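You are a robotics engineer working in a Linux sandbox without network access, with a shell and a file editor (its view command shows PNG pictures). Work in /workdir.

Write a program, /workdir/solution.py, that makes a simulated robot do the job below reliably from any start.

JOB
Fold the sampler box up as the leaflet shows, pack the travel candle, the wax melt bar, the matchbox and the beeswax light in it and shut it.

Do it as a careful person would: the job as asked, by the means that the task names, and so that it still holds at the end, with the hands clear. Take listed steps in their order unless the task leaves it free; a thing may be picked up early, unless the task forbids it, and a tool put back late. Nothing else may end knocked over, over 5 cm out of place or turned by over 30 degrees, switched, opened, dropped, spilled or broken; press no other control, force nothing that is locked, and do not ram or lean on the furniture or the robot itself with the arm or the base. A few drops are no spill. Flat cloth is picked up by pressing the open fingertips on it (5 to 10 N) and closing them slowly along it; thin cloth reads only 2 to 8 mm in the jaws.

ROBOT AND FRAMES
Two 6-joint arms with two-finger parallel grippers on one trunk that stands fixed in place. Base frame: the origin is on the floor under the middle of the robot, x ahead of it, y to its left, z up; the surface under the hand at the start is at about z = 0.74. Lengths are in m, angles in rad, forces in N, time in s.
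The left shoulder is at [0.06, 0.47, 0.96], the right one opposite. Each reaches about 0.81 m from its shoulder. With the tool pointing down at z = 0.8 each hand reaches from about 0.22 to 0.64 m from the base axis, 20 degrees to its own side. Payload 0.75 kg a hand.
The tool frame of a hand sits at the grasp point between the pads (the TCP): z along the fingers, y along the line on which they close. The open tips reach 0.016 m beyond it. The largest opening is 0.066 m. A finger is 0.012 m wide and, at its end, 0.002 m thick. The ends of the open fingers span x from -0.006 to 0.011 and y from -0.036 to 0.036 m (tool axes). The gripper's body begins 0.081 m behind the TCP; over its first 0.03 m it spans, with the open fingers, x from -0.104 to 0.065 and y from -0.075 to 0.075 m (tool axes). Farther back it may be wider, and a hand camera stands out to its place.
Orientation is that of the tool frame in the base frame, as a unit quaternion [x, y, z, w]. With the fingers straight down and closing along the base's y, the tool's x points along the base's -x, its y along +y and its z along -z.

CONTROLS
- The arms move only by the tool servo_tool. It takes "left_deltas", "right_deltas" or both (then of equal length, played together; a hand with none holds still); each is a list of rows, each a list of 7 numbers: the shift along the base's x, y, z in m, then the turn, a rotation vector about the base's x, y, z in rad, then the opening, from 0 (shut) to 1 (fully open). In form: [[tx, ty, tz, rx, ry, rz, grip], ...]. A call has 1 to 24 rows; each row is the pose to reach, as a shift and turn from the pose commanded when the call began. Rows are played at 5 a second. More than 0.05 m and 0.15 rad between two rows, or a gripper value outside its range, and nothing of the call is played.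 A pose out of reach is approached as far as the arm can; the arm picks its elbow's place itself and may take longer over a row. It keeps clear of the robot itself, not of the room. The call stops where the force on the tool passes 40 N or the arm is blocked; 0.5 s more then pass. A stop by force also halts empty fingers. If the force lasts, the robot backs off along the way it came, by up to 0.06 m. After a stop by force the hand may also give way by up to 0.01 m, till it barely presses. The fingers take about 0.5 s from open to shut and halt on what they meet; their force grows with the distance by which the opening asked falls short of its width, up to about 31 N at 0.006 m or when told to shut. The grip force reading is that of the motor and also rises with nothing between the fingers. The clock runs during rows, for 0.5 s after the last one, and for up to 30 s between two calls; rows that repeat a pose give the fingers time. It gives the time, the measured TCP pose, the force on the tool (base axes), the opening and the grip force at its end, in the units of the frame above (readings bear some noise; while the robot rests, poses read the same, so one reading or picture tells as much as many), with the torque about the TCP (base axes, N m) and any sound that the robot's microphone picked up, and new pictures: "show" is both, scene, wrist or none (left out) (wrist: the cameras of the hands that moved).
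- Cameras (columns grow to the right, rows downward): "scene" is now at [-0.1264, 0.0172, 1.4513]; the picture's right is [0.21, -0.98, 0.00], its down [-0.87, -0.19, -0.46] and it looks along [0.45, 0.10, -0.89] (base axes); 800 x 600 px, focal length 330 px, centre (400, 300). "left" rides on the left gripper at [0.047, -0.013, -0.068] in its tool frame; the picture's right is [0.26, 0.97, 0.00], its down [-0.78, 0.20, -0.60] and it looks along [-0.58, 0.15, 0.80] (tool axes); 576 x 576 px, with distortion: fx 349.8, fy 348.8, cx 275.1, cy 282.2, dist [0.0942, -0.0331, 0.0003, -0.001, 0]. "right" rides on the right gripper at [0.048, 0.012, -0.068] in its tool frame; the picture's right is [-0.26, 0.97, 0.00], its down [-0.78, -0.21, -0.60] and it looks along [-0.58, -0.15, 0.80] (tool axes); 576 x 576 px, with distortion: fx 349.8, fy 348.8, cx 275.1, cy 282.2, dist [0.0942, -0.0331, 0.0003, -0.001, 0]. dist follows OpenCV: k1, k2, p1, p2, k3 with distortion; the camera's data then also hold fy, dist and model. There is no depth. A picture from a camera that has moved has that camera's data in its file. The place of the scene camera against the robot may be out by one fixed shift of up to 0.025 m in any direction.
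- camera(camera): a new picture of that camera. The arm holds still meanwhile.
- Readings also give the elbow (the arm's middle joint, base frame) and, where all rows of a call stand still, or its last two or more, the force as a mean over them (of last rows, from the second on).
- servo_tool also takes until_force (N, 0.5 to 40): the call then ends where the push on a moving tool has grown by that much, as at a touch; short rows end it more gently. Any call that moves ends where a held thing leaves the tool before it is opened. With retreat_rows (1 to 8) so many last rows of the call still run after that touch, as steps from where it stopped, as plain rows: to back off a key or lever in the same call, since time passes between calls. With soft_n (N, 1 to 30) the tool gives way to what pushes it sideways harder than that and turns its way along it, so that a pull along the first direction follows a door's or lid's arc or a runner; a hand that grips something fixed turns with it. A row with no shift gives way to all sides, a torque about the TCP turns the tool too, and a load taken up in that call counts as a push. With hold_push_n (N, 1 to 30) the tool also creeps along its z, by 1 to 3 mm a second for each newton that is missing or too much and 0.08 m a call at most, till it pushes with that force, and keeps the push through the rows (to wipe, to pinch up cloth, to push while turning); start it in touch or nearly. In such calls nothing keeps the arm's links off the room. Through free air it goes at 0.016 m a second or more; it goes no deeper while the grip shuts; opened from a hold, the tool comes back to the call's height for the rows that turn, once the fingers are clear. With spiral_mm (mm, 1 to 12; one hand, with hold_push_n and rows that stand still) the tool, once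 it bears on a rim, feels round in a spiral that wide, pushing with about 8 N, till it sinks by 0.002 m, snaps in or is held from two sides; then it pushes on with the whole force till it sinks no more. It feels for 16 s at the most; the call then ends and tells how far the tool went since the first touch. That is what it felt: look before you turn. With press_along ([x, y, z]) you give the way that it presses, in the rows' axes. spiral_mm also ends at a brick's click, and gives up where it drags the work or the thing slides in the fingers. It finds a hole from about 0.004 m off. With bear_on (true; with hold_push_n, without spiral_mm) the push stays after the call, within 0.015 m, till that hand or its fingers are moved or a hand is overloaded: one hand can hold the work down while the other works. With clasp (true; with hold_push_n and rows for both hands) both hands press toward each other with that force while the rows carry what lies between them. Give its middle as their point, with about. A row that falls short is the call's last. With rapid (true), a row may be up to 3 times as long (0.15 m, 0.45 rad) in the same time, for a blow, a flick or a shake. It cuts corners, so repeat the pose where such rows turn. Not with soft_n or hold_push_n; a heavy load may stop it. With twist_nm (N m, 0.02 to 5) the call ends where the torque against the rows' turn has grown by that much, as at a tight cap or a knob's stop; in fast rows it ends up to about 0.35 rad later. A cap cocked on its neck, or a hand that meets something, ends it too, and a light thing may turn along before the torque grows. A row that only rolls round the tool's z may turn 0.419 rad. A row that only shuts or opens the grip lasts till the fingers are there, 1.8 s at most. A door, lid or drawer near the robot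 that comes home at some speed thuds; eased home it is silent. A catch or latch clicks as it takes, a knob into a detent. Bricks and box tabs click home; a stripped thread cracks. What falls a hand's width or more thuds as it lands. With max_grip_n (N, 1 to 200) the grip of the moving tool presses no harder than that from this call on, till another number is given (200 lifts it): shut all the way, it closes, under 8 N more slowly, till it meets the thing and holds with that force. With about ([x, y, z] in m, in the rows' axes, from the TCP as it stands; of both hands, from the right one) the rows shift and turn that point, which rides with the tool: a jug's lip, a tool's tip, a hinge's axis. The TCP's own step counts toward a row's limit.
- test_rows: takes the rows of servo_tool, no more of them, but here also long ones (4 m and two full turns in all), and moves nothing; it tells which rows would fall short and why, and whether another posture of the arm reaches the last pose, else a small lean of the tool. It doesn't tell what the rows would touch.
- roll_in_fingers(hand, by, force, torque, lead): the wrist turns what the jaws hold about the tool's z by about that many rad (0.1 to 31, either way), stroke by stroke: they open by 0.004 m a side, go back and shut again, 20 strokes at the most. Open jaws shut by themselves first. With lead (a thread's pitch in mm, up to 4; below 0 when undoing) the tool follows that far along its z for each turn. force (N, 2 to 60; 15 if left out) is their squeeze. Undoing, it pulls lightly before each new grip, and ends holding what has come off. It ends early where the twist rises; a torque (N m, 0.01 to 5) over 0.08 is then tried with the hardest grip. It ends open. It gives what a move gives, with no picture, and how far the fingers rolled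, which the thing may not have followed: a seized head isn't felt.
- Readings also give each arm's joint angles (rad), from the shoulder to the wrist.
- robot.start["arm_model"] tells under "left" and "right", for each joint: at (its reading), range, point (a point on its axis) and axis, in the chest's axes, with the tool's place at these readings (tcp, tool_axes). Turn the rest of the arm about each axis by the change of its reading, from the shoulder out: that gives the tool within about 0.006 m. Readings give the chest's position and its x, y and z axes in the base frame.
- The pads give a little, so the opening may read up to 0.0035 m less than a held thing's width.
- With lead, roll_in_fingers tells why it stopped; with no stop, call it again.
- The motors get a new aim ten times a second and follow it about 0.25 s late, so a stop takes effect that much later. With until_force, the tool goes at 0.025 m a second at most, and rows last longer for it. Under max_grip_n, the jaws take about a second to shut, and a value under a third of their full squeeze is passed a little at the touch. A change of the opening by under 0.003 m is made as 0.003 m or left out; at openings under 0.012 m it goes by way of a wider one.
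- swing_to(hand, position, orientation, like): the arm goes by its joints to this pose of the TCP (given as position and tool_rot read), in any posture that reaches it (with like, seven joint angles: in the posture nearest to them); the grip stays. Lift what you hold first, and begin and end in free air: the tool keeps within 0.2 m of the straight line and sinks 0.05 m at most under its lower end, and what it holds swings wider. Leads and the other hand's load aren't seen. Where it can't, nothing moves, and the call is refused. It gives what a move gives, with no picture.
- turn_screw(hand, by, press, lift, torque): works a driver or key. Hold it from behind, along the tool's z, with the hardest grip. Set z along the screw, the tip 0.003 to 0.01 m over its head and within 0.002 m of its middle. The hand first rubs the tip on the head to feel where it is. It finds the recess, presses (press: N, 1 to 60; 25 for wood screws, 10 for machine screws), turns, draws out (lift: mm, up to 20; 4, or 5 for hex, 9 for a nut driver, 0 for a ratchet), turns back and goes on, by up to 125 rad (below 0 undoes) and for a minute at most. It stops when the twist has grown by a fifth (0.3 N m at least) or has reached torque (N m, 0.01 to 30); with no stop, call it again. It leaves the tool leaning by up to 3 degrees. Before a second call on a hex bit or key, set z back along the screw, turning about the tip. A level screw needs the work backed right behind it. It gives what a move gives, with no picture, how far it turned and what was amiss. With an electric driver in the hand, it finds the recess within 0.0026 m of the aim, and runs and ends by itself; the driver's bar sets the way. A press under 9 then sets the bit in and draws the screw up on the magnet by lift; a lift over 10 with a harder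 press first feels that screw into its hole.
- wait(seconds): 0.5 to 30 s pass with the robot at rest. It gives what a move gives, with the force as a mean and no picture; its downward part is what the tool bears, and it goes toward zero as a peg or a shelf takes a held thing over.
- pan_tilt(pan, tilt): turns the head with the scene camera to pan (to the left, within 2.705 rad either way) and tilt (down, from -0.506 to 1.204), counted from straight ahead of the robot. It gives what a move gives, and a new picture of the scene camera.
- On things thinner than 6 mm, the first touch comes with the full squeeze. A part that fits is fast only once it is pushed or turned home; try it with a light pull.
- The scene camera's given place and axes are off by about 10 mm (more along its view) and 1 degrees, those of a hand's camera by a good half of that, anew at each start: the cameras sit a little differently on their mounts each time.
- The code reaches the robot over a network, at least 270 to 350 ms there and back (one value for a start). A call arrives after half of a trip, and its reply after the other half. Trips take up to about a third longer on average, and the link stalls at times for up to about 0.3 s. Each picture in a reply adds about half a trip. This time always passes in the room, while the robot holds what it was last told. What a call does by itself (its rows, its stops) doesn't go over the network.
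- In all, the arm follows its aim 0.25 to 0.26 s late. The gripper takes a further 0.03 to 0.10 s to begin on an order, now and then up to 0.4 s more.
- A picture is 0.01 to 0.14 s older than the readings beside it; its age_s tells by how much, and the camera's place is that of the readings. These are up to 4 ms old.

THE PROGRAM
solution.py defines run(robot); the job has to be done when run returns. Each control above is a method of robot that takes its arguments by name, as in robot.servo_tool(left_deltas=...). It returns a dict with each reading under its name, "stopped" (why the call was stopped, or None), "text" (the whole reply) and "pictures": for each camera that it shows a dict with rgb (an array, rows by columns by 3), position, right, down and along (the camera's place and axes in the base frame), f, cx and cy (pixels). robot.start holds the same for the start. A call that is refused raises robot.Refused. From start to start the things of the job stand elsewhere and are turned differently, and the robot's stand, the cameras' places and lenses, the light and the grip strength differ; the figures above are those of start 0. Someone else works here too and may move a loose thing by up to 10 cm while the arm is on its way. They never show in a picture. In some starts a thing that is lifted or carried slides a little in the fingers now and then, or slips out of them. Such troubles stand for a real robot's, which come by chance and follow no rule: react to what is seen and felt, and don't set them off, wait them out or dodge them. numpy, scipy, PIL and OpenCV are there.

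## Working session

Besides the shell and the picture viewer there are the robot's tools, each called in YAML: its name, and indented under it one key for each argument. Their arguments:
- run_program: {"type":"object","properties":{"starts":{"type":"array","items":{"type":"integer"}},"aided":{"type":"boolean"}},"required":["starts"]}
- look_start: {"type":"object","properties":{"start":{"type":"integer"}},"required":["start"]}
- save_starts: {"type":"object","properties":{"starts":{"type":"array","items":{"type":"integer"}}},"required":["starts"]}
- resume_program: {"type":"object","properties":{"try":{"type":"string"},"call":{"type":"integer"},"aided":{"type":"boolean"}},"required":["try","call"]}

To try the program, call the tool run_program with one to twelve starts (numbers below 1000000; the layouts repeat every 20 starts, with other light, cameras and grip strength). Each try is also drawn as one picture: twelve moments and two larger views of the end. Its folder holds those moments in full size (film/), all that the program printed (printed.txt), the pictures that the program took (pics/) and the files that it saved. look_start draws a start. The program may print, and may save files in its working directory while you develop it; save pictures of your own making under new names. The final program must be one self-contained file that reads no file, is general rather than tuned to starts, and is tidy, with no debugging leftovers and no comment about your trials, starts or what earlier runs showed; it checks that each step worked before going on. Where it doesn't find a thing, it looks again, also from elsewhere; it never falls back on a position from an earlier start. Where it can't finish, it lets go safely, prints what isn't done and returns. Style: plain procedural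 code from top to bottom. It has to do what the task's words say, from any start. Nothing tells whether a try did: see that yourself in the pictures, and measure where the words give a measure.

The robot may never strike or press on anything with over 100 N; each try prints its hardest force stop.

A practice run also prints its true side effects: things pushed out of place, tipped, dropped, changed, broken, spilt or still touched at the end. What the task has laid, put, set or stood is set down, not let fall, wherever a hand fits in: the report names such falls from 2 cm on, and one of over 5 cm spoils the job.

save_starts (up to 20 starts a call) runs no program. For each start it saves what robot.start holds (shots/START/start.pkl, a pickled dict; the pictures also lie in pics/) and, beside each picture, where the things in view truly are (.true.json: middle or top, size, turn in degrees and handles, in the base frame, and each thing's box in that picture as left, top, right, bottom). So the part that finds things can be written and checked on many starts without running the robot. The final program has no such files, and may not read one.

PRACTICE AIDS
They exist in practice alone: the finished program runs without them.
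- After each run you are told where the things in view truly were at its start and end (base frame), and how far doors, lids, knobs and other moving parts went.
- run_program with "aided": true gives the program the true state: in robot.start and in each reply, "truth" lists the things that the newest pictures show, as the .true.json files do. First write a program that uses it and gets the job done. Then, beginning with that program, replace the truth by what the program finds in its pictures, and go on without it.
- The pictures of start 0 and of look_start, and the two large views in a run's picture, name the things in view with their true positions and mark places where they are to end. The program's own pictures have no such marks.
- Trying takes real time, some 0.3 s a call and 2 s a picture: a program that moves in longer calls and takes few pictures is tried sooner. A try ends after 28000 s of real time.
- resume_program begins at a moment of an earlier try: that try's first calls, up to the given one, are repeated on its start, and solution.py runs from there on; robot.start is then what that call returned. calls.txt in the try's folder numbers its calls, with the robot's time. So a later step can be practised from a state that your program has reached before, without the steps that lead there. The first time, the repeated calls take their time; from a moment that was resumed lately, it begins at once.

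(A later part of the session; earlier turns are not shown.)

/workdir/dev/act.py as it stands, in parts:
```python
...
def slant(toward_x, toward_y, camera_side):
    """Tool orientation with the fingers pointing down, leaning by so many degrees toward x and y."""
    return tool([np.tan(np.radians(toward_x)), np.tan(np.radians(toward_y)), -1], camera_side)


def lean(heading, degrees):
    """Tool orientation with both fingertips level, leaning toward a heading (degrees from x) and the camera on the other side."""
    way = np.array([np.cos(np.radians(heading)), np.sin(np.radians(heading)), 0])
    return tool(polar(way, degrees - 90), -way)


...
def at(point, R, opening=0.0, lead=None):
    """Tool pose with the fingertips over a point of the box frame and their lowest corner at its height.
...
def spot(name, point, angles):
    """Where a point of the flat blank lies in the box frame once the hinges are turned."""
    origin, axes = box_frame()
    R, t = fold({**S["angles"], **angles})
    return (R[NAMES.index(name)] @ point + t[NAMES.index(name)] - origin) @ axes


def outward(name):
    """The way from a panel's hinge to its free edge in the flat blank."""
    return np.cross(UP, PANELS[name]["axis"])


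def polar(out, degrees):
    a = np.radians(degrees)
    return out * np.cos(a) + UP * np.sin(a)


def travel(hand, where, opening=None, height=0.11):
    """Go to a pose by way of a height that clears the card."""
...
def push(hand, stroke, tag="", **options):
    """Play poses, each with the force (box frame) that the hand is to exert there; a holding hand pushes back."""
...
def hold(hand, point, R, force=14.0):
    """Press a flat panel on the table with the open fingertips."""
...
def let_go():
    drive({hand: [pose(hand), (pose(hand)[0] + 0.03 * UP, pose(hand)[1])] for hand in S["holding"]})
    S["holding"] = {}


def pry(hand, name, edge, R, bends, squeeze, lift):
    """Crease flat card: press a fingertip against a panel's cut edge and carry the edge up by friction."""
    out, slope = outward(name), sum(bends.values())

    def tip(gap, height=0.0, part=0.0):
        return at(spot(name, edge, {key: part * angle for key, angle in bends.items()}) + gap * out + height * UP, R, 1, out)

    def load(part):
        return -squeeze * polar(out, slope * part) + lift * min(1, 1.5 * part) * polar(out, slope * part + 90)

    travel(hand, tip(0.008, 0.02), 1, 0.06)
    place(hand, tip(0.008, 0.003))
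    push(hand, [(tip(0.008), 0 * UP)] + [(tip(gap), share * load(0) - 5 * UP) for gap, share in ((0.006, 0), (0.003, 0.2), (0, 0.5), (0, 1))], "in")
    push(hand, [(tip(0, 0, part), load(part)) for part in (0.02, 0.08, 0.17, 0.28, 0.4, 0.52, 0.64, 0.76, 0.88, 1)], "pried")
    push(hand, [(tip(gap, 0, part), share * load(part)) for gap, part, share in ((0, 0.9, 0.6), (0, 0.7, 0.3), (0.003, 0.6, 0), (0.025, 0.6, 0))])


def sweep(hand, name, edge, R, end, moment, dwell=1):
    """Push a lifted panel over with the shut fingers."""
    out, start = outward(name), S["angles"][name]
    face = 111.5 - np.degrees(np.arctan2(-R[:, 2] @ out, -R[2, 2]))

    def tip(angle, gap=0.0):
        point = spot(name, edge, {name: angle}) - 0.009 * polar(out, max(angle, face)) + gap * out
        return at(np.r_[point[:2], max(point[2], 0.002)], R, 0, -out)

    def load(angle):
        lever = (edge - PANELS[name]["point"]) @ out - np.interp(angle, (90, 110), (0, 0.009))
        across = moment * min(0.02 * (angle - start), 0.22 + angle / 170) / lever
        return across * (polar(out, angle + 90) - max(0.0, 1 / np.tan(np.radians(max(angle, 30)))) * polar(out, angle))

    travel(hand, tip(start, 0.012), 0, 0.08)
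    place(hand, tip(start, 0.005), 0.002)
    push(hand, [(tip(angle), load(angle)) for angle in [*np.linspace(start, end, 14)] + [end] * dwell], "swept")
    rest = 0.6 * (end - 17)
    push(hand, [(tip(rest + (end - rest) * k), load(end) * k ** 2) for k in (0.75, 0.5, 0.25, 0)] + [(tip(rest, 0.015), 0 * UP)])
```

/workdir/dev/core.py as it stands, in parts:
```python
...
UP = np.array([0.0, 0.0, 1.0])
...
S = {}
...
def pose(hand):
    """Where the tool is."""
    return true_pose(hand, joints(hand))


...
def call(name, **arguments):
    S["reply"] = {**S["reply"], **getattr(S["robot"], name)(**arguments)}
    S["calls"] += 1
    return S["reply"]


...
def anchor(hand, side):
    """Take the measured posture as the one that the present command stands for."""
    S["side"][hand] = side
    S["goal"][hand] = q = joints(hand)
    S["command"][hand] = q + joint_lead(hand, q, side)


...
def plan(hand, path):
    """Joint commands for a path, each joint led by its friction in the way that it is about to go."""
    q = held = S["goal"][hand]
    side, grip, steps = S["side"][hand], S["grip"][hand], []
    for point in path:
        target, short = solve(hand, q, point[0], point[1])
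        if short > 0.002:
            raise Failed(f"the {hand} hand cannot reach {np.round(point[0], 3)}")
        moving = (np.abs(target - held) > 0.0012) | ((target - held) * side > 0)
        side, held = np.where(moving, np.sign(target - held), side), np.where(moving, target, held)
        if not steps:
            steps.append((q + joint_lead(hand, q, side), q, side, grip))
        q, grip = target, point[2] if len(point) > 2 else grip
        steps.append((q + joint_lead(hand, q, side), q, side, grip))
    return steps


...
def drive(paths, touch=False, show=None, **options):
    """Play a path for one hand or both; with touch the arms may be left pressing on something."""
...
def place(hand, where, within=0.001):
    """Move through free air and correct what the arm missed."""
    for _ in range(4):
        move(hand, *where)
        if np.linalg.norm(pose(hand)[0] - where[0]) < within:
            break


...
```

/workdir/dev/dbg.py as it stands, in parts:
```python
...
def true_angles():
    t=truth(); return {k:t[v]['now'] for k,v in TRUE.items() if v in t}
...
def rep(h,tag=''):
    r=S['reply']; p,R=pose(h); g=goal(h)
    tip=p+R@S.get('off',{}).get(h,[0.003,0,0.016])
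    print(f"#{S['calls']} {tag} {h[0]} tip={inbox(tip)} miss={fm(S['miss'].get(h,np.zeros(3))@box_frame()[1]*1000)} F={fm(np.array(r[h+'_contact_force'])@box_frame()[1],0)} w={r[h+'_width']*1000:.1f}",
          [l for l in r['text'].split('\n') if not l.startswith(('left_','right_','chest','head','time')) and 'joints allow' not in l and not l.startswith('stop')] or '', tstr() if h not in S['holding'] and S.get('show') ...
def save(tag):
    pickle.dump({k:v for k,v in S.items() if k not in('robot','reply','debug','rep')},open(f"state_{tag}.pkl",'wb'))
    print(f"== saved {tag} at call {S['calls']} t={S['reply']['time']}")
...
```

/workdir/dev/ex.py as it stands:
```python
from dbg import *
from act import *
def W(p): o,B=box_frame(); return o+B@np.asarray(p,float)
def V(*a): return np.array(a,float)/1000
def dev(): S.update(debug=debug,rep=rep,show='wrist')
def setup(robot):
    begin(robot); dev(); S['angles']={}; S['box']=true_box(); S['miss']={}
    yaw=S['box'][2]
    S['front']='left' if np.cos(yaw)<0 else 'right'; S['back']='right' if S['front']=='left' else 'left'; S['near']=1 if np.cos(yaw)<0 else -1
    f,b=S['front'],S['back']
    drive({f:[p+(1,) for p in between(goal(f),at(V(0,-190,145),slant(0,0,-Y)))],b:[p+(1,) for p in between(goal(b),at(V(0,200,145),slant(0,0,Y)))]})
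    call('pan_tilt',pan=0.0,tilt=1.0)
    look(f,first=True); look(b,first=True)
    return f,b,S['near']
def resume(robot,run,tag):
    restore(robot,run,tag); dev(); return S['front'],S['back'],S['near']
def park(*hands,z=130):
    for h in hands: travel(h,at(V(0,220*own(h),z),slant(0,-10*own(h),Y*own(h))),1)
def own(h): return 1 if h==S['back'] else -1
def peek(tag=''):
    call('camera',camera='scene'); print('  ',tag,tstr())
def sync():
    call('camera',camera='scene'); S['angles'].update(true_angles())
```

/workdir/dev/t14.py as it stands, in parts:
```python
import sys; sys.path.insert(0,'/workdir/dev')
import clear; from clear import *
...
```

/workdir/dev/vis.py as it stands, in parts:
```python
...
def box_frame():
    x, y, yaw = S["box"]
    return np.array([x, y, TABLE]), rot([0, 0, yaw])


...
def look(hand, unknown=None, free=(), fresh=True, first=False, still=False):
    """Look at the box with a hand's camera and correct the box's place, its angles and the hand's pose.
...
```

```bash
cd /workdir; head -c 2200 $(ls -d runs/* | tail -1)/printed.txt
```

```text
#33 look l 1.00 rot=(0.1 0.2 0.1) d=(0.4 0.5 -0.6)  TRUE  box=(420 73 0) -178
#40 look r 1.00 rot=(-0.1 -0.2 -0.3) d=(-1.1 -0.9 -0.9) side+=1[52, 52] TRUE  box=(420 73 0) -178
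#46 in r tip=(103.9 21.6 9.0) miss=(29.7 -16.7 8.7) F=(23 9 1) w=66.0  TRUE  box=(420 73 0) -178
#46 in l tip=(-42.9 -6.1 4.9) miss=(-26.4 4.2 31.7) F=(-14 5 24) w=65.3  
#47 pried r tip=(56.3 28.7 59.1) miss=(6.4 -10.6 15.2) F=(1 1 -1) w=66.0  TRUE side+=50 box=(420 73 0) -178
#47 pried l tip=(-40.9 -6.3 5.1) miss=(-28.3 2.1 32.8) F=(-16 3 27) w=64.6  
#50 look r 0.91 rot=(0.0 0.0 0.2) d=(4.3 -1.1 -0.3) side+=26[52, 52] TRUE side+=26 box=(417 74 0) -178
#53 swept r tip=(33.9 42.9 37.4) miss=(-0.8 -2.1 -1.5) F=(6 7 1) w=0.0  TRUE side+=58 box=(417 74 0) -178
#53 swept l tip=(-42.2 -6.6 5.0) miss=(-27.2 0.6 33.0) F=(-13 1 27) w=66.0  
rest TRUE side+=44 box=(416 74 0) -179
#58 swept r tip=(33.4 45.3 38.0) miss=(-1.1 0.4 -0.9) F=(6 8 2) w=0.0  TRUE side+=60 box=(416 74 0) -179
#58 swept l tip=(-41.2 -6.6 4.9) miss=(-26.2 0.6 33.0) F=(-9 -5 27) w=65.6  
rest TRUE side+=45 box=(416 74 0) -179
#66 swept r tip=(33.3 45.8 37.7) miss=(-1.2 0.8 -1.2) F=(3 4 1) w=0.0  TRUE side+=60 box=(414 74 0) -179
#66 swept l tip=(-40.1 -6.2 4.8) miss=(-25.1 1.0 32.9) F=(-9 -3 29) w=65.6  
rest TRUE side+=46 box=(416 74 0) -179
#71 swept r tip=(27.3 47.4 23.2) miss=(0.2 -1.1 1.2) F=(5 7 2) w=0.0  TRUE side+=61 box=(416 74 0) -179
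#71 swept l tip=(-41.7 -7.0 4.8) miss=(-24.6 1.2 32.4) F=(-7 -3 28) w=65.6  
rest TRUE side+=47 box=(417 75 0) -179
== saved a at call 76 t=141.2
#78 look r 0.98 rot=(0.0 0.2 1.1) d=(0.3 -2.3 0.8)  TRUE side+=47 box=(418 76 0) -179
#85 look l 1.00 rot=(0.4 -0.1 0.2) d=(1.0 5.2 0.5) side-=1[52, 52] TRUE side+=47 box=(416 72 0) -179
#91 in l tip=(-102.8 -12.8 8.1) miss=(-25.0 -11.4 16.7) F=(-8 -5 14) w=66.0  TRUE side+=47 box=(415 70 0) -179
#91 in r tip=(29.8 22.8 7.4) miss=(2.5 -16.3 31.5) F=(7 1 3) w=66.0  
#92 pried l tip=(-60.5 6.7 36.1) miss=(0.4 -0.4 0.1) F=(-9 7 -3) w=66.0  TRUE side+=47 box=(400 62 0) 179
#92 pried r tip=(14.3 31.3 7.8) miss=(-7.5 -10.3 31.1) F=(5 5 4) w=66.0  
#95 look l 1.00 rot=(0.0 -0.1 1.1) d=(21.7 8.1 0.3) side-=1[52, 52] TRUE side+=47 box=(392 67 0) 180
#9
```

```bash
cd /workdir; d=$(ls -d runs/* | tail -1); ls $d/pics | grep png | tr '\n' ' '; sed -n 44,56p $d/calls.txt | cut -c1-150; python3 - <<'EOF'
import cv2,glob,numpy as np
d=sorted(glob.glob('/workdir/runs/*'))[-1]
fs=sorted(glob.glob(d+'/pics/*right.png'))[1:6]; fl=sorted(glob.glob(d+'/pics/*left.png'))[1:4]
ims=[cv2.resize((255*(cv2.imread(f)/255.)**0.7).astype(np.uint8),(400,400),interpolation=cv2.INTER_AREA) for f in [fs[0],fs[1],fs[3],fl[0],fl[1],fl[2]]]
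cv2.imwrite('/workdir/pics/m.png',np.vstack([np.hstack(ims[:3]),np.hstack(ims[3:])]))
EOF
```

```text
043_left.png 052_right.png 060_left.png 060_right.png 061_left.png 061_right.png 065_right.png 069_left.png 069_right.png 072_scene.png 075_left.png 075_right.png 078_scene.png 085_left.png 085_right.png 088_scene.png 091_left.png 091_right.png 094_scene.png 100_right.png 108_left.png 115_left.png 115_right.png 116_left.png 116_right.png 120_left.png 125_left.png 125_right.png 126_left.png 126_right.png 130_left.png 136_left.png 136_right.png 138_left.png 138_right.png 44 68.0 s servo_tool
45 69.3 s servo_tool
46 71.4 s servo_tool
47 74.9 s servo_tool
48 77.2 s servo_tool
49 79.7 s servo_tool
50 80.0 s camera
51 82.8 s servo_tool
52 84.1 s servo_tool
53 88.2 s servo_tool
54 90.7 s servo_tool
55 91.1 s camera
56 93.2 s servo_tool
```

View /workdir/pics/m.png

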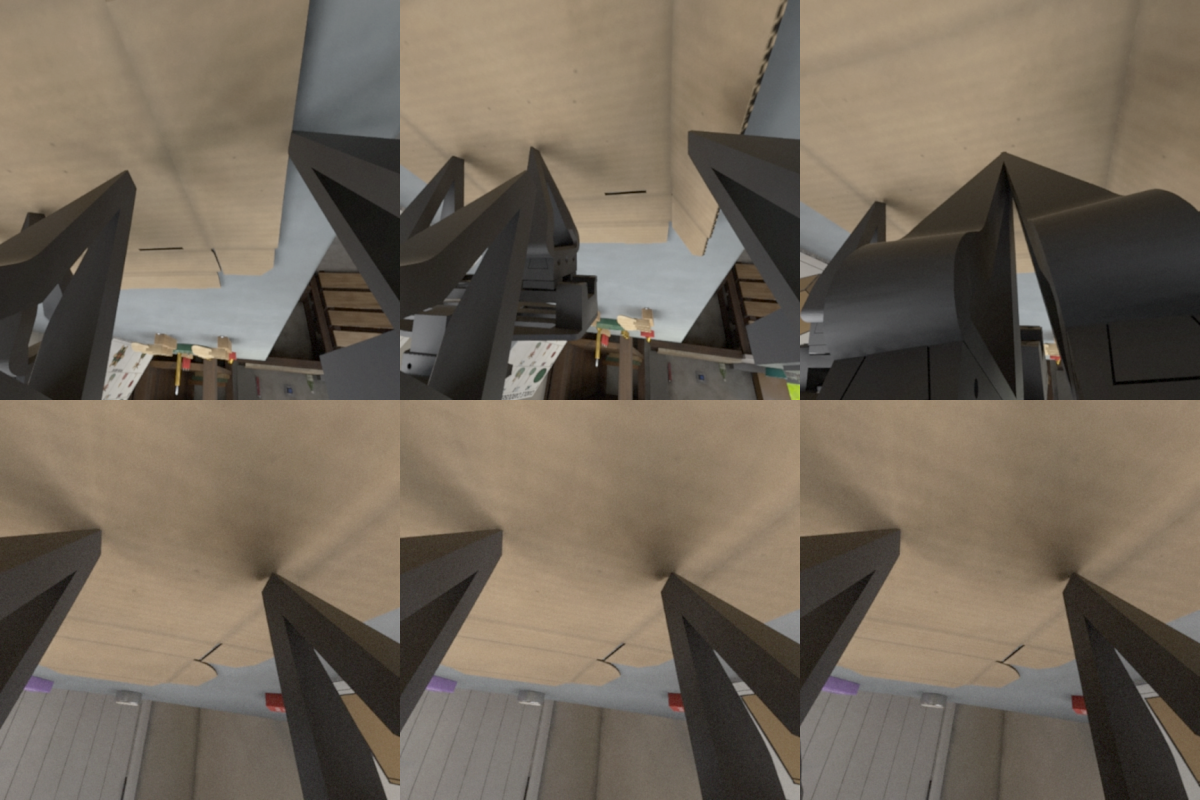

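```bash
cd /workdir; python3 - <<'EOF'
s=open('dev/core.py').read()
s=s.replace("moving = (np.abs(target - held) > 0.0012) | ((target - held) * side > 0)","moving = ((np.abs(target - held) > 0.0012) | ((target - held) * side > 0)) & (hand not in S[\"holding\"])")
open('dev/core.py','w').write(s)
s=open('dev/act.py').read()
s=s.replace('''    drive({hand: [pose(hand), (pose(hand)[0] + 0.03 * UP, pose(hand)[1])] for hand in S["holding"]})
    S["holding"] = {}
''','''    for hand in S.pop("holding"):
        S["holding"] = {}
        drive({hand: [pose(hand), (pose(hand)[0] + 0.03 * UP, pose(hand)[1])]})


def withdraw(hand, way):
    """Take the push off a hand and draw it away (box frame)."""
    p, R = pose(hand)
    push(hand, [((p + box_frame()[1] @ way * share, R), 0 * UP) for share in (0, 0.4, 1)])
    anchor(hand, S["side"][hand])
''').replace('''    for hand in S.pop("holding"):
        S["holding"] = {}
''','''    holding, S["holding"] = S["holding"], {}
    for hand in holding:
''')
a=s.index("    push(hand, [(tip(gap, 0, part), share * load(part))");b=s.index("def sweep(")
s=s[:a]+"    withdraw(hand, 0.02 * polar(out, 45))\n\n\n"+s[b:]
a=s.index("    rest = 0.6 * (end - 17)")
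s=s[:a]+"    withdraw(hand, 0.04 * polar(out, 65))\n"
open('dev/act.py','w').write(s)
EOF
cat > solution.py <<'EOF'
import sys; sys.path.insert(0,'/workdir/dev')
from ex import *
def run(robot):
    f,b,n=resume(robot,'028','a')
    s=-n; name=('side',s)
    w,h=f,b; o=own(w); y=-15; ty=25
    R=slant(-8*s,-ty*o,Y*o); R2=slant(-3*s,-ty*o,Y*o)
    hold(h,V(-45*s,y-o*30,2.8),lean(-100,28)); rep(h,'hold')
    view=lambda: at(V(105*s,y+o*75,80),R,1)
    for k in range(2):
        travel(w,view(),1); look(w,{name:(0,60)})
        if S['angles'][name]>9: break
        pry(w,name,V(136*s,y,0),R,{name:35},6,3)
    else: return
    out=outward(name)
    def tip(angle,gap=0.0):
        point=spot(name,V(136*s,y,0),{name:angle})-0.009*polar(out,max(angle,108))+gap*out
        return at(np.r_[point[:2],max(point[2],0.002)],R2,0,-out)
    a0=S['angles'][name]
    travel(w,tip(a0,0.012),0,0.08); place(w,tip(a0,0.005))
    for a in (50,70,90,110,130,150):
        if a<a0+5: continue
        push(w,[(tip(t),0*UP) for t in np.linspace(a0,a,4)[1:]]); a0=a
        call('camera',camera=w); rep(w,f'cmd {a}')
    withdraw(w,0.04*polar(out,65)); peek('rest')
    save('a')
EOF
```

```text
(no output)
```

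resume_program:
  try: "028_start2"
  call: 76
  aided: true

```text
start 2: the program ran to its end; ended at 189 s after 27 calls; force stops 0; side effects: sampler is still touched; picture: runs/029_start2/film.png
truly, at the start (base frame, m): sampler box middle [0.409, 0.002, 0.741], turned -174.0 degrees; travel candle middle [0.472, -0.392, 0.75], turned -117.0 degrees; sampler box inside top [0.409, 0.0, 0.743], turned -174.0 degrees; wax melt bar middle [0.298, -0.356, 0.749], turned -61.0 degrees; matchbox middle [0.671, -0.171, 0.748], turned 128.0 degrees; beeswax light middle [0.515, 0.232, 0.749], turned 166.0 degrees; sampler box right side middle [0.299, -0.009, 0.741], turned to 0.0 degrees (shut 90.0, open 0.0); sampler box front wall middle [0.398, 0.108, 0.741], turned to -0.0 degrees (shut 90.0, open 0.0); sampler box right front ear middle [0.288, 0.098, 0.741], turned to -0.0 degrees (shut 90.0, open 0.0); sampler box right lid wing middle [0.33, -0.218, 0.741], turned to 0.0 degrees (shut 90.0, open 0.0); sampler box wall top middle [0.396, 0.135, 0.741], turned to -0.0 degrees (shut 90.0, open 0.0); sampler box lid middle [0.43, -0.204, 0.741], turned to 0.0 degrees (shut 90.0, open 0.0); sampler box inner wall middle [0.393, 0.163, 0.741], turned to 0.0 degrees (shut 90.0, open 0.0); sampler box right back ear middle [0.31, -0.114, 0.741], turned to 0.0 degrees (shut 90.0, open 0.0); sampler box back wall middle [0.42, -0.104, 0.741], turned to -0.0 degrees (shut 90.0, open 0.0); sampler box lid flap middle [0.44, -0.3, 0.741], turned to 0.0 degrees (shut 90.0, open 0.0)
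truly, at the end (base frame, m): sampler box middle [0.42, 0.069, 0.741], turned -180.0 degrees; travel candle middle [0.472, -0.392, 0.75], turned -117.0 degrees; sampler box inside top [0.42, 0.067, 0.743], turned -180.0 degrees; wax melt bar middle [0.298, -0.356, 0.749], turned -61.0 degrees; matchbox middle [0.671, -0.171, 0.748], turned 128.0 degrees; beeswax light middle [0.525, 0.237, 0.749], turned 164.0 degrees; sampler box left side middle [0.53, 0.069, 0.751], turned to 23.7 degrees (shut 90.0, open 0.0); sampler box right side middle [0.317, 0.068, 0.759], turned to 46.6 degrees (shut 90.0, open 0.0); sampler box back wall middle [0.421, -0.037, 0.742], turned to 0.2 degrees (shut 90.0, open 0.0); sampler box right back ear middle [0.317, -0.037, 0.759], turned to 0.1 degrees (shut 90.0, open 0.0); sampler box left front ear middle [0.529, 0.177, 0.751], turned to 0.2 degrees (shut 90.0, open 0.0); sampler box left back ear middle [0.53, -0.037, 0.751], turned to 0.1 degrees (shut 90.0, open 0.0); sampler box front wall middle [0.42, 0.175, 0.742], turned to 0.3 degrees (shut 90.0, open 0.0); sampler box right front ear middle [0.317, 0.176, 0.759], turned to 0.1 degrees (shut 90.0, open 0.0); sampler box wall top middle [0.42, 0.203, 0.742], turned to -0.0 degrees (shut 90.0, open 0.0); sampler box inner wall middle [0.42, 0.23, 0.742], turned to -0.0 degrees (shut 90.0, open 0.0)
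truly, parts that move: sampler box right side turns from 90 (shut) to 0 (open) degrees: 0 at the start, 0 to 60.7 on the way, 46.6 at the end; sampler box front wall turns from 90 (shut) to 0 (open) degrees: -0 at the start, -0 to 0.3 on the way, 0.3 at the end; sampler box right front ear turns from 90 (shut) to 0 (open) degrees: -0 at the start, -0 to 0.1 on the way, 0.1 at the end; sampler box right lid wing turns from 90 (shut) to 0 (open) degrees: 0 at the start, 0 to 0.2 on the way, 0.2 at the end; sampler box wall top turns from 90 (shut) to 0 (open) degrees: -0 at the start, -0 to -0 on the way, -0 at the end; sampler box lid turns from 90 (shut) to 0 (open) degrees: 0 at the start, -0.1 to 0 on the way, -0.1 at the end; sampler box inner wall turns from 90 (shut) to 0 (open) degrees: 0 at the start, 0 to 0 on the way, -0 at the end; sampler box right back ear turns from 90 (shut) to 0 (open) degrees: 0 at the start, 0 to 0.1 on the way, 0.1 at the end
#78 look r 0.99 rot=(0.0 0.2 1.0) d=(0.1 -2.4 0.8)  TRUE side+=47 box=(418 76 0) -179
#83 hold r tip=(45.8 17.8 6.4) miss=(-8.1 -14.8 34.0) F=(-8 -13 19) w=66.0  
#85 look l 1.00 rot=(0.4 -0.0 0.5) d=(-0.4 5.3 0.5) side-=1[52, 52] TRUE side+=47 box=(417 73 0) -179
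#91 in l tip=(-104.5 -14.1 7.9) miss=(-23.4 -10.4 16.2) F=(-10 -3 9) w=66.0  TRUE side+=47 box=(418 71 0) -179
#91 in r tip=(44.5 16.7 6.1) miss=(12.8 -21.4 30.8) F=(10 -0 19) w=66.0  
#92 pried l tip=(-75.5 2.9 32.5) miss=(-3.2 -0.9 1.8) F=(-8 5 -3) w=66.0  TRUE side+=47 side-=6 box=(421 69 0) -180
#92 pried r tip=(41.6 18.5 6.1) miss=(12.1 -20.6 30.5) F=(12 2 24) w=66.0  
#95 look l 0.98 rot=(0.0 0.1 0.5) d=(-5.2 4.7 -0.1) side-=6[52, 52] TRUE side+=47 side-=6 box=(421 69 0) -180
#101 in l tip=(-102.5 -14.5 7.4) miss=(-21.2 -11.4 15.8) F=(-16 -0 8) w=66.0  TRUE side+=47 side-=6 box=(421 69 0) -180
#101 in r tip=(45.9 15.4 6.1) miss=(10.1 -19.2 30.9) F=(9 -1 22) w=66.0  
#102 pried l tip=(-86.7 -5.9 37.5) miss=(-14.1 -10.3 6.8) F=(-17 3 -0) w=66.0  TRUE side+=47 side-=50 box=(421 69 0) -180
#102 pried r tip=(45.8 15.6 6.0) miss=(12.3 -20.1 30.4) F=(9 -2 24) w=66.0
```

```bash
cd /workdir; sed -i 's/for k in range(2):/for k in range(4):/' solution.py; sed -i 's/\(def rep(h,tag=..):\)/\1\n    if S.get("quiet") and tag in S["quiet"]: return/' dev/dbg.py; sed -i "s/    s=-n; name/    S['quiet']=('in','pried'); s=-n; name/" solution.py
```

```text
(no output)
```

resume_program:
  try: "028_start2"
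  call: 76
  aided: true

```text
start 2: the program crashed; ended at 190 s after 28 calls; force stops 0; side effects: sampler is still touched; picture: runs/030_start2/film.png
truly, at the start (base frame, m): sampler box middle [0.409, 0.002, 0.741], turned -174.0 degrees; travel candle middle [0.472, -0.392, 0.75], turned -117.0 degrees; sampler box inside top [0.409, 0.0, 0.743], turned -174.0 degrees; wax melt bar middle [0.298, -0.356, 0.749], turned -61.0 degrees; matchbox middle [0.671, -0.171, 0.748], turned 128.0 degrees; beeswax light middle [0.515, 0.232, 0.749], turned 166.0 degrees; sampler box right side middle [0.299, -0.009, 0.741], turned to 0.0 degrees (shut 90.0, open 0.0); sampler box front wall middle [0.398, 0.108, 0.741], turned to -0.0 degrees (shut 90.0, open 0.0); sampler box right front ear middle [0.288, 0.098, 0.741], turned to -0.0 degrees (shut 90.0, open 0.0); sampler box right lid wing middle [0.33, -0.218, 0.741], turned to 0.0 degrees (shut 90.0, open 0.0); sampler box wall top middle [0.396, 0.135, 0.741], turned to -0.0 degrees (shut 90.0, open 0.0); sampler box lid middle [0.43, -0.204, 0.741], turned to 0.0 degrees (shut 90.0, open 0.0); sampler box inner wall middle [0.393, 0.163, 0.741], turned to 0.0 degrees (shut 90.0, open 0.0); sampler box right back ear middle [0.31, -0.114, 0.741], turned to 0.0 degrees (shut 90.0, open 0.0); sampler box back wall middle [0.42, -0.104, 0.741], turned to -0.0 degrees (shut 90.0, open 0.0); sampler box lid flap middle [0.44, -0.3, 0.741], turned to 0.0 degrees (shut 90.0, open 0.0)
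truly, at the end (base frame, m): sampler box middle [0.424, 0.067, 0.741], turned -180.0 degrees; travel candle middle [0.472, -0.392, 0.75], turned -117.0 degrees; sampler box inside top [0.424, 0.065, 0.743], turned -180.0 degrees; wax melt bar middle [0.298, -0.356, 0.749], turned -61.0 degrees; matchbox middle [0.671, -0.171, 0.748], turned 128.0 degrees; beeswax light middle [0.528, 0.237, 0.749], turned 167.0 degrees; sampler box right side middle [0.32, 0.066, 0.759], turned to 46.6 degrees (shut 90.0, open 0.0); sampler box left front ear middle [0.533, 0.174, 0.751], turned to 0.2 degrees (shut 90.0, open 0.0); sampler box back wall middle [0.424, -0.04, 0.741], turned to 0.2 degrees (shut 90.0, open 0.0); sampler box right back ear middle [0.321, -0.04, 0.759], turned to 0.1 degrees (shut 90.0, open 0.0); sampler box left side middle [0.533, 0.067, 0.751], turned to 21.9 degrees (shut 90.0, open 0.0); sampler box front wall middle [0.423, 0.173, 0.742], turned to 0.3 degrees (shut 90.0, open 0.0); sampler box right front ear middle [0.32, 0.174, 0.759], turned to 0.1 degrees (shut 90.0, open 0.0); sampler box wall top middle [0.423, 0.201, 0.742], turned to -0.0 degrees (shut 90.0, open 0.0); sampler box inner wall middle [0.423, 0.228, 0.742], turned to -0.0 degrees (shut 90.0, open 0.0); sampler box left back ear middle [0.533, -0.039, 0.751], turned to 0.1 degrees (shut 90.0, open 0.0)
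truly, parts that move: sampler box right side turns from 90 (shut) to 0 (open) degrees: 0 at the start, 0 to 46.6 on the way, 46.6 at the end; sampler box front wall turns from 90 (shut) to 0 (open) degrees: -0 at the start, -0 to 0.3 on the way, 0.3 at the end; sampler box right front ear turns from 90 (shut) to 0 (open) degrees: -0 at the start, -0 to 0.1 on the way, 0.1 at the end; sampler box right lid wing turns from 90 (shut) to 0 (open) degrees: 0 at the start, 0 to 0.2 on the way, 0.2 at the end; sampler box wall top turns from 90 (shut) to 0 (open) degrees: -0 at the start, -0 to -0 on the way, -0 at the end; sampler box lid turns from 90 (shut) to 0 (open) degrees: 0 at the start, -0.1 to 0 on the way, -0.1 at the end; sampler box inner wall turns from 90 (shut) to 0 (open) degrees: 0 at the start, 0 to 0 on the way, -0 at the end; sampler box right back ear turns from 90 (shut) to 0 (open) degrees: 0 at the start, 0 to 0.1 on the way, 0.1 at the end
#78 look r 0.98 rot=(-0.0 0.3 1.1) d=(0.6 -2.6 0.9)  TRUE side+=47 box=(418 76 0) -179
#83 hold r tip=(46.4 16.0 6.4) miss=(-7.4 -16.4 34.0) F=(-6 -13 19) w=66.0  
#85 look l 1.00 rot=(0.4 -0.1 0.3) d=(-1.0 5.2 0.5) side-=1[52, 52] TRUE side+=47 box=(417 73 0) -179
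#95 look l 0.98 rot=(-0.0 0.1 0.6) d=(-8.2 7.3 -0.2) side-=8[52, 52] TRUE side+=47 side-=8 box=(424 67 0) -180
#104 look l 0.99 rot=(0.0 0.0 -0.2) d=(0.8 -0.6 0.0) side-=21[52, 52] TRUE side+=47 side-=22 box=(424 67 0) -180
Traceback (most recent call last):
  File "solution.py", line 20, in run
    travel(w,tip(a0,0.012),0,0.08); place(w,tip(a0,0.005))
    ~~~~~~^^^^^^^^^^^^^^^^^^^^^^^^
  File "/workdir/dev/act.py", line 60, in travel
    drive({hand: path})
    ~~~~~^^^^^^^^^^^^^^
  File "/workdir/dev/core.py", line 195, in drive
    rows = schedule(paths)
  File "/workdir/dev/core.py", line 179, in schedule
    plans = {hand: plan(hand, path) for hand, path in paths.items()}
                   ~~~~^^^^^^^^^^^^
  File "/workdir/dev/core.py", line 167, in plan
    raise Failed(f"the {hand} hand cannot reach {np.round(point[0], 3)}")
core.Failed: the left hand cannot reach [0.573 0.081 0.82 ]
```

```bash
cd /workdir; cat >> dev/ex.py <<'EOF'
def guarded(fn):
    import traceback
    def run(robot):
        try: fn(robot)
        except Exception as e: print('ERR',repr(e),[f'{t.name}:{t.lineno}' for t in traceback.extract_tb(e.__traceback__)][1:6])
        save('z')
    return run
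EOF
cat > solution.py <<'EOF'
import sys; sys.path.insert(0,'/workdir/dev')
from ex import *
@guarded
def run(robot):
    f,b,n=resume(robot,'028','a')
    s=n; name=('side',s)
    w,h=b,f; o=own(w); y=25; ty=18
    R=slant(-8*s,-ty*o,Y*o); R2=slant(-3*s,-ty*o,Y*o)
    hold(h,V(-45*s,y-o*30,2.8),lean(92,26))
    travel(w,at(V(105*s,y+o*75,80),R,1),1); look(w,{name:(0,60)})
    out=outward(name)
    def tip(angle,gap=0.0):
        point=spot(name,V(136*s,y,0),{name:angle})-0.009*polar(out,max(angle,108))+gap*out
        return at(np.r_[point[:2],max(point[2],0.002)],R2,0,-out)
    a0=S['angles'][name]
    travel(w,tip(a0,0.012),0,0.08); place(w,tip(a0,0.005))
    for a,F in ((70,0),(90,0),(110,0),(130,0),(130,1.5),(130,3),(130,4.5)):
        push(w,[(tip(t),F*polar(out,t+90)) for t in np.linspace(a0,a,4)[1:]]); a0=a
        call('camera',camera=w); rep(w,f'cmd {a} {F}')
        if true_angles().get(name,0)>131: break
    withdraw(w,0.04*polar(out,65)); peek('rest')
EOF
```

```text
(no output)
```

resume_program:
  try: "028_start2"
  call: 76
  aided: true

```text
start 2: the program ran to its end; ended at 174 s after 25 calls; force stops 0; side effects: sampler is still touched; picture: runs/031_start2/film.png
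truly, at the start (base frame, m): sampler box middle [0.409, 0.002, 0.741], turned -174.0 degrees; travel candle middle [0.472, -0.392, 0.75], turned -117.0 degrees; sampler box inside top [0.409, 0.0, 0.743], turned -174.0 degrees; wax melt bar middle [0.298, -0.356, 0.749], turned -61.0 degrees; matchbox middle [0.671, -0.171, 0.748], turned 128.0 degrees; beeswax light middle [0.515, 0.232, 0.749], turned 166.0 degrees; sampler box right side middle [0.299, -0.009, 0.741], turned to 0.0 degrees (shut 90.0, open 0.0); sampler box front wall middle [0.398, 0.108, 0.741], turned to -0.0 degrees (shut 90.0, open 0.0); sampler box right front ear middle [0.288, 0.098, 0.741], turned to -0.0 degrees (shut 90.0, open 0.0); sampler box right lid wing middle [0.33, -0.218, 0.741], turned to 0.0 degrees (shut 90.0, open 0.0); sampler box wall top middle [0.396, 0.135, 0.741], turned to -0.0 degrees (shut 90.0, open 0.0); sampler box lid middle [0.43, -0.204, 0.741], turned to 0.0 degrees (shut 90.0, open 0.0); sampler box inner wall middle [0.393, 0.163, 0.741], turned to 0.0 degrees (shut 90.0, open 0.0); sampler box right back ear middle [0.31, -0.114, 0.741], turned to 0.0 degrees (shut 90.0, open 0.0); sampler box back wall middle [0.42, -0.104, 0.741], turned to -0.0 degrees (shut 90.0, open 0.0); sampler box lid flap middle [0.44, -0.3, 0.741], turned to 0.0 degrees (shut 90.0, open 0.0)
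truly, at the end (base frame, m): sampler box middle [0.417, 0.077, 0.741], turned -179.0 degrees; travel candle middle [0.472, -0.392, 0.75], turned -117.0 degrees; sampler box inside top [0.417, 0.075, 0.743], turned -179.0 degrees; wax melt bar middle [0.298, -0.356, 0.749], turned -61.0 degrees; matchbox middle [0.671, -0.171, 0.748], turned 128.0 degrees; beeswax light middle [0.521, 0.238, 0.749], turned 160.0 degrees; sampler box right side middle [0.325, 0.076, 0.766], turned to 77.1 degrees (shut 90.0, open 0.0); sampler box left side middle [0.528, 0.078, 0.742], turned to 0.1 degrees (shut 90.0, open 0.0); sampler box right back ear middle [0.326, -0.03, 0.765], turned to -1.2 degrees (shut 90.0, open 0.0); sampler box front wall middle [0.416, 0.183, 0.742], turned to 0.1 degrees (shut 90.0, open 0.0); sampler box left front ear middle [0.527, 0.186, 0.742], turned to 0.2 degrees (shut 90.0, open 0.0); sampler box back wall middle [0.418, -0.029, 0.742], turned to 0.2 degrees (shut 90.0, open 0.0); sampler box wall top middle [0.415, 0.211, 0.742], turned to -0.0 degrees (shut 90.0, open 0.0); sampler box left back ear middle [0.529, -0.027, 0.742], turned to 0.1 degrees (shut 90.0, open 0.0); sampler box right front ear middle [0.323, 0.183, 0.765], turned to -1.2 degrees (shut 90.0, open 0.0); sampler box inner wall middle [0.415, 0.239, 0.742], turned to -0.0 degrees (shut 90.0, open 0.0)
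truly, parts that move: sampler box right side turns from 90 (shut) to 0 (open) degrees: 0 at the start, 0 to 135.5 on the way, 77.1 at the end; sampler box front wall turns from 90 (shut) to 0 (open) degrees: -0 at the start, -0 to 0.1 on the way, 0.1 at the end; sampler box right front ear turns from 90 (shut) to 0 (open) degrees: -0 at the start, -2.1 to 0.1 on the way, -1.2 at the end; sampler box right lid wing turns from 90 (shut) to 0 (open) degrees: 0 at the start, 0 to 0.2 on the way, 0.2 at the end; sampler box wall top turns from 90 (shut) to 0 (open) degrees: -0 at the start, -0 to -0 on the way, -0 at the end; sampler box lid turns from 90 (shut) to 0 (open) degrees: 0 at the start, -0.2 to 0 on the way, -0.2 at the end; sampler box inner wall turns from 90 (shut) to 0 (open) degrees: 0 at the start, 0 to 0 on the way, -0 at the end; sampler box right back ear turns from 90 (shut) to 0 (open) degrees: 0 at the start, -2.1 to 0.1 on the way, -1.2 at the end
#78 look l 1.00 rot=(-0.0 0.0 1.2) d=(-0.4 -0.1 -0.1)  TRUE side+=47 box=(418 76 0) -179
#85 look r 0.94 rot=(-0.0 -0.0 -0.4) d=(-1.4 -1.3 0.2) side+=45[52, 52] TRUE side+=47 box=(417 76 0) -179
#89 cmd 70 0 r tip=(112.3 19.5 41.1) miss=(2.6 -0.8 0.5) F=(6 9 3) w=0.0 ['taken'] TRUE side+=66 box=(417 76 0) -179
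#91 cmd 90 0 r tip=(95.5 18.4 45.5) miss=(2.7 -1.9 1.5) F=(6 9 3) w=0.0 ['taken'] TRUE side+=87 box=(417 77 0) -179
#93 cmd 110 0 r tip=(79.5 16.8 43.0) miss=(3.5 -3.5 1.4) F=(6 10 4) w=0.0 ['taken'] TRUE side+=106 box=(417 77 0) -179
#95 cmd 130 0 r tip=(69.3 14.9 36.3) miss=(5.7 -5.4 1.3) F=(8 9 3) w=0.0 ['taken'] TRUE side+=124 box=(417 77 0) -179
#97 cmd 130 1.5 r tip=(63.6 17.0 35.8) miss=(5.3 -6.9 2.4) F=(3 -1 4) w=0.0 ['taken'] TRUE side+=131 box=(417 77 0) -179
#99 cmd 130 3 r tip=(60.5 19.4 33.6) miss=(7.4 -8.3 1.8) F=(9 5 5) w=0.0 ['taken'] TRUE side+=136 fear+=-2 bear+=-2 box=(417 77 0) -179
   rest TRUE side+=77 box=(417 77 0) -179
== saved z at call 101 t=173.7
```

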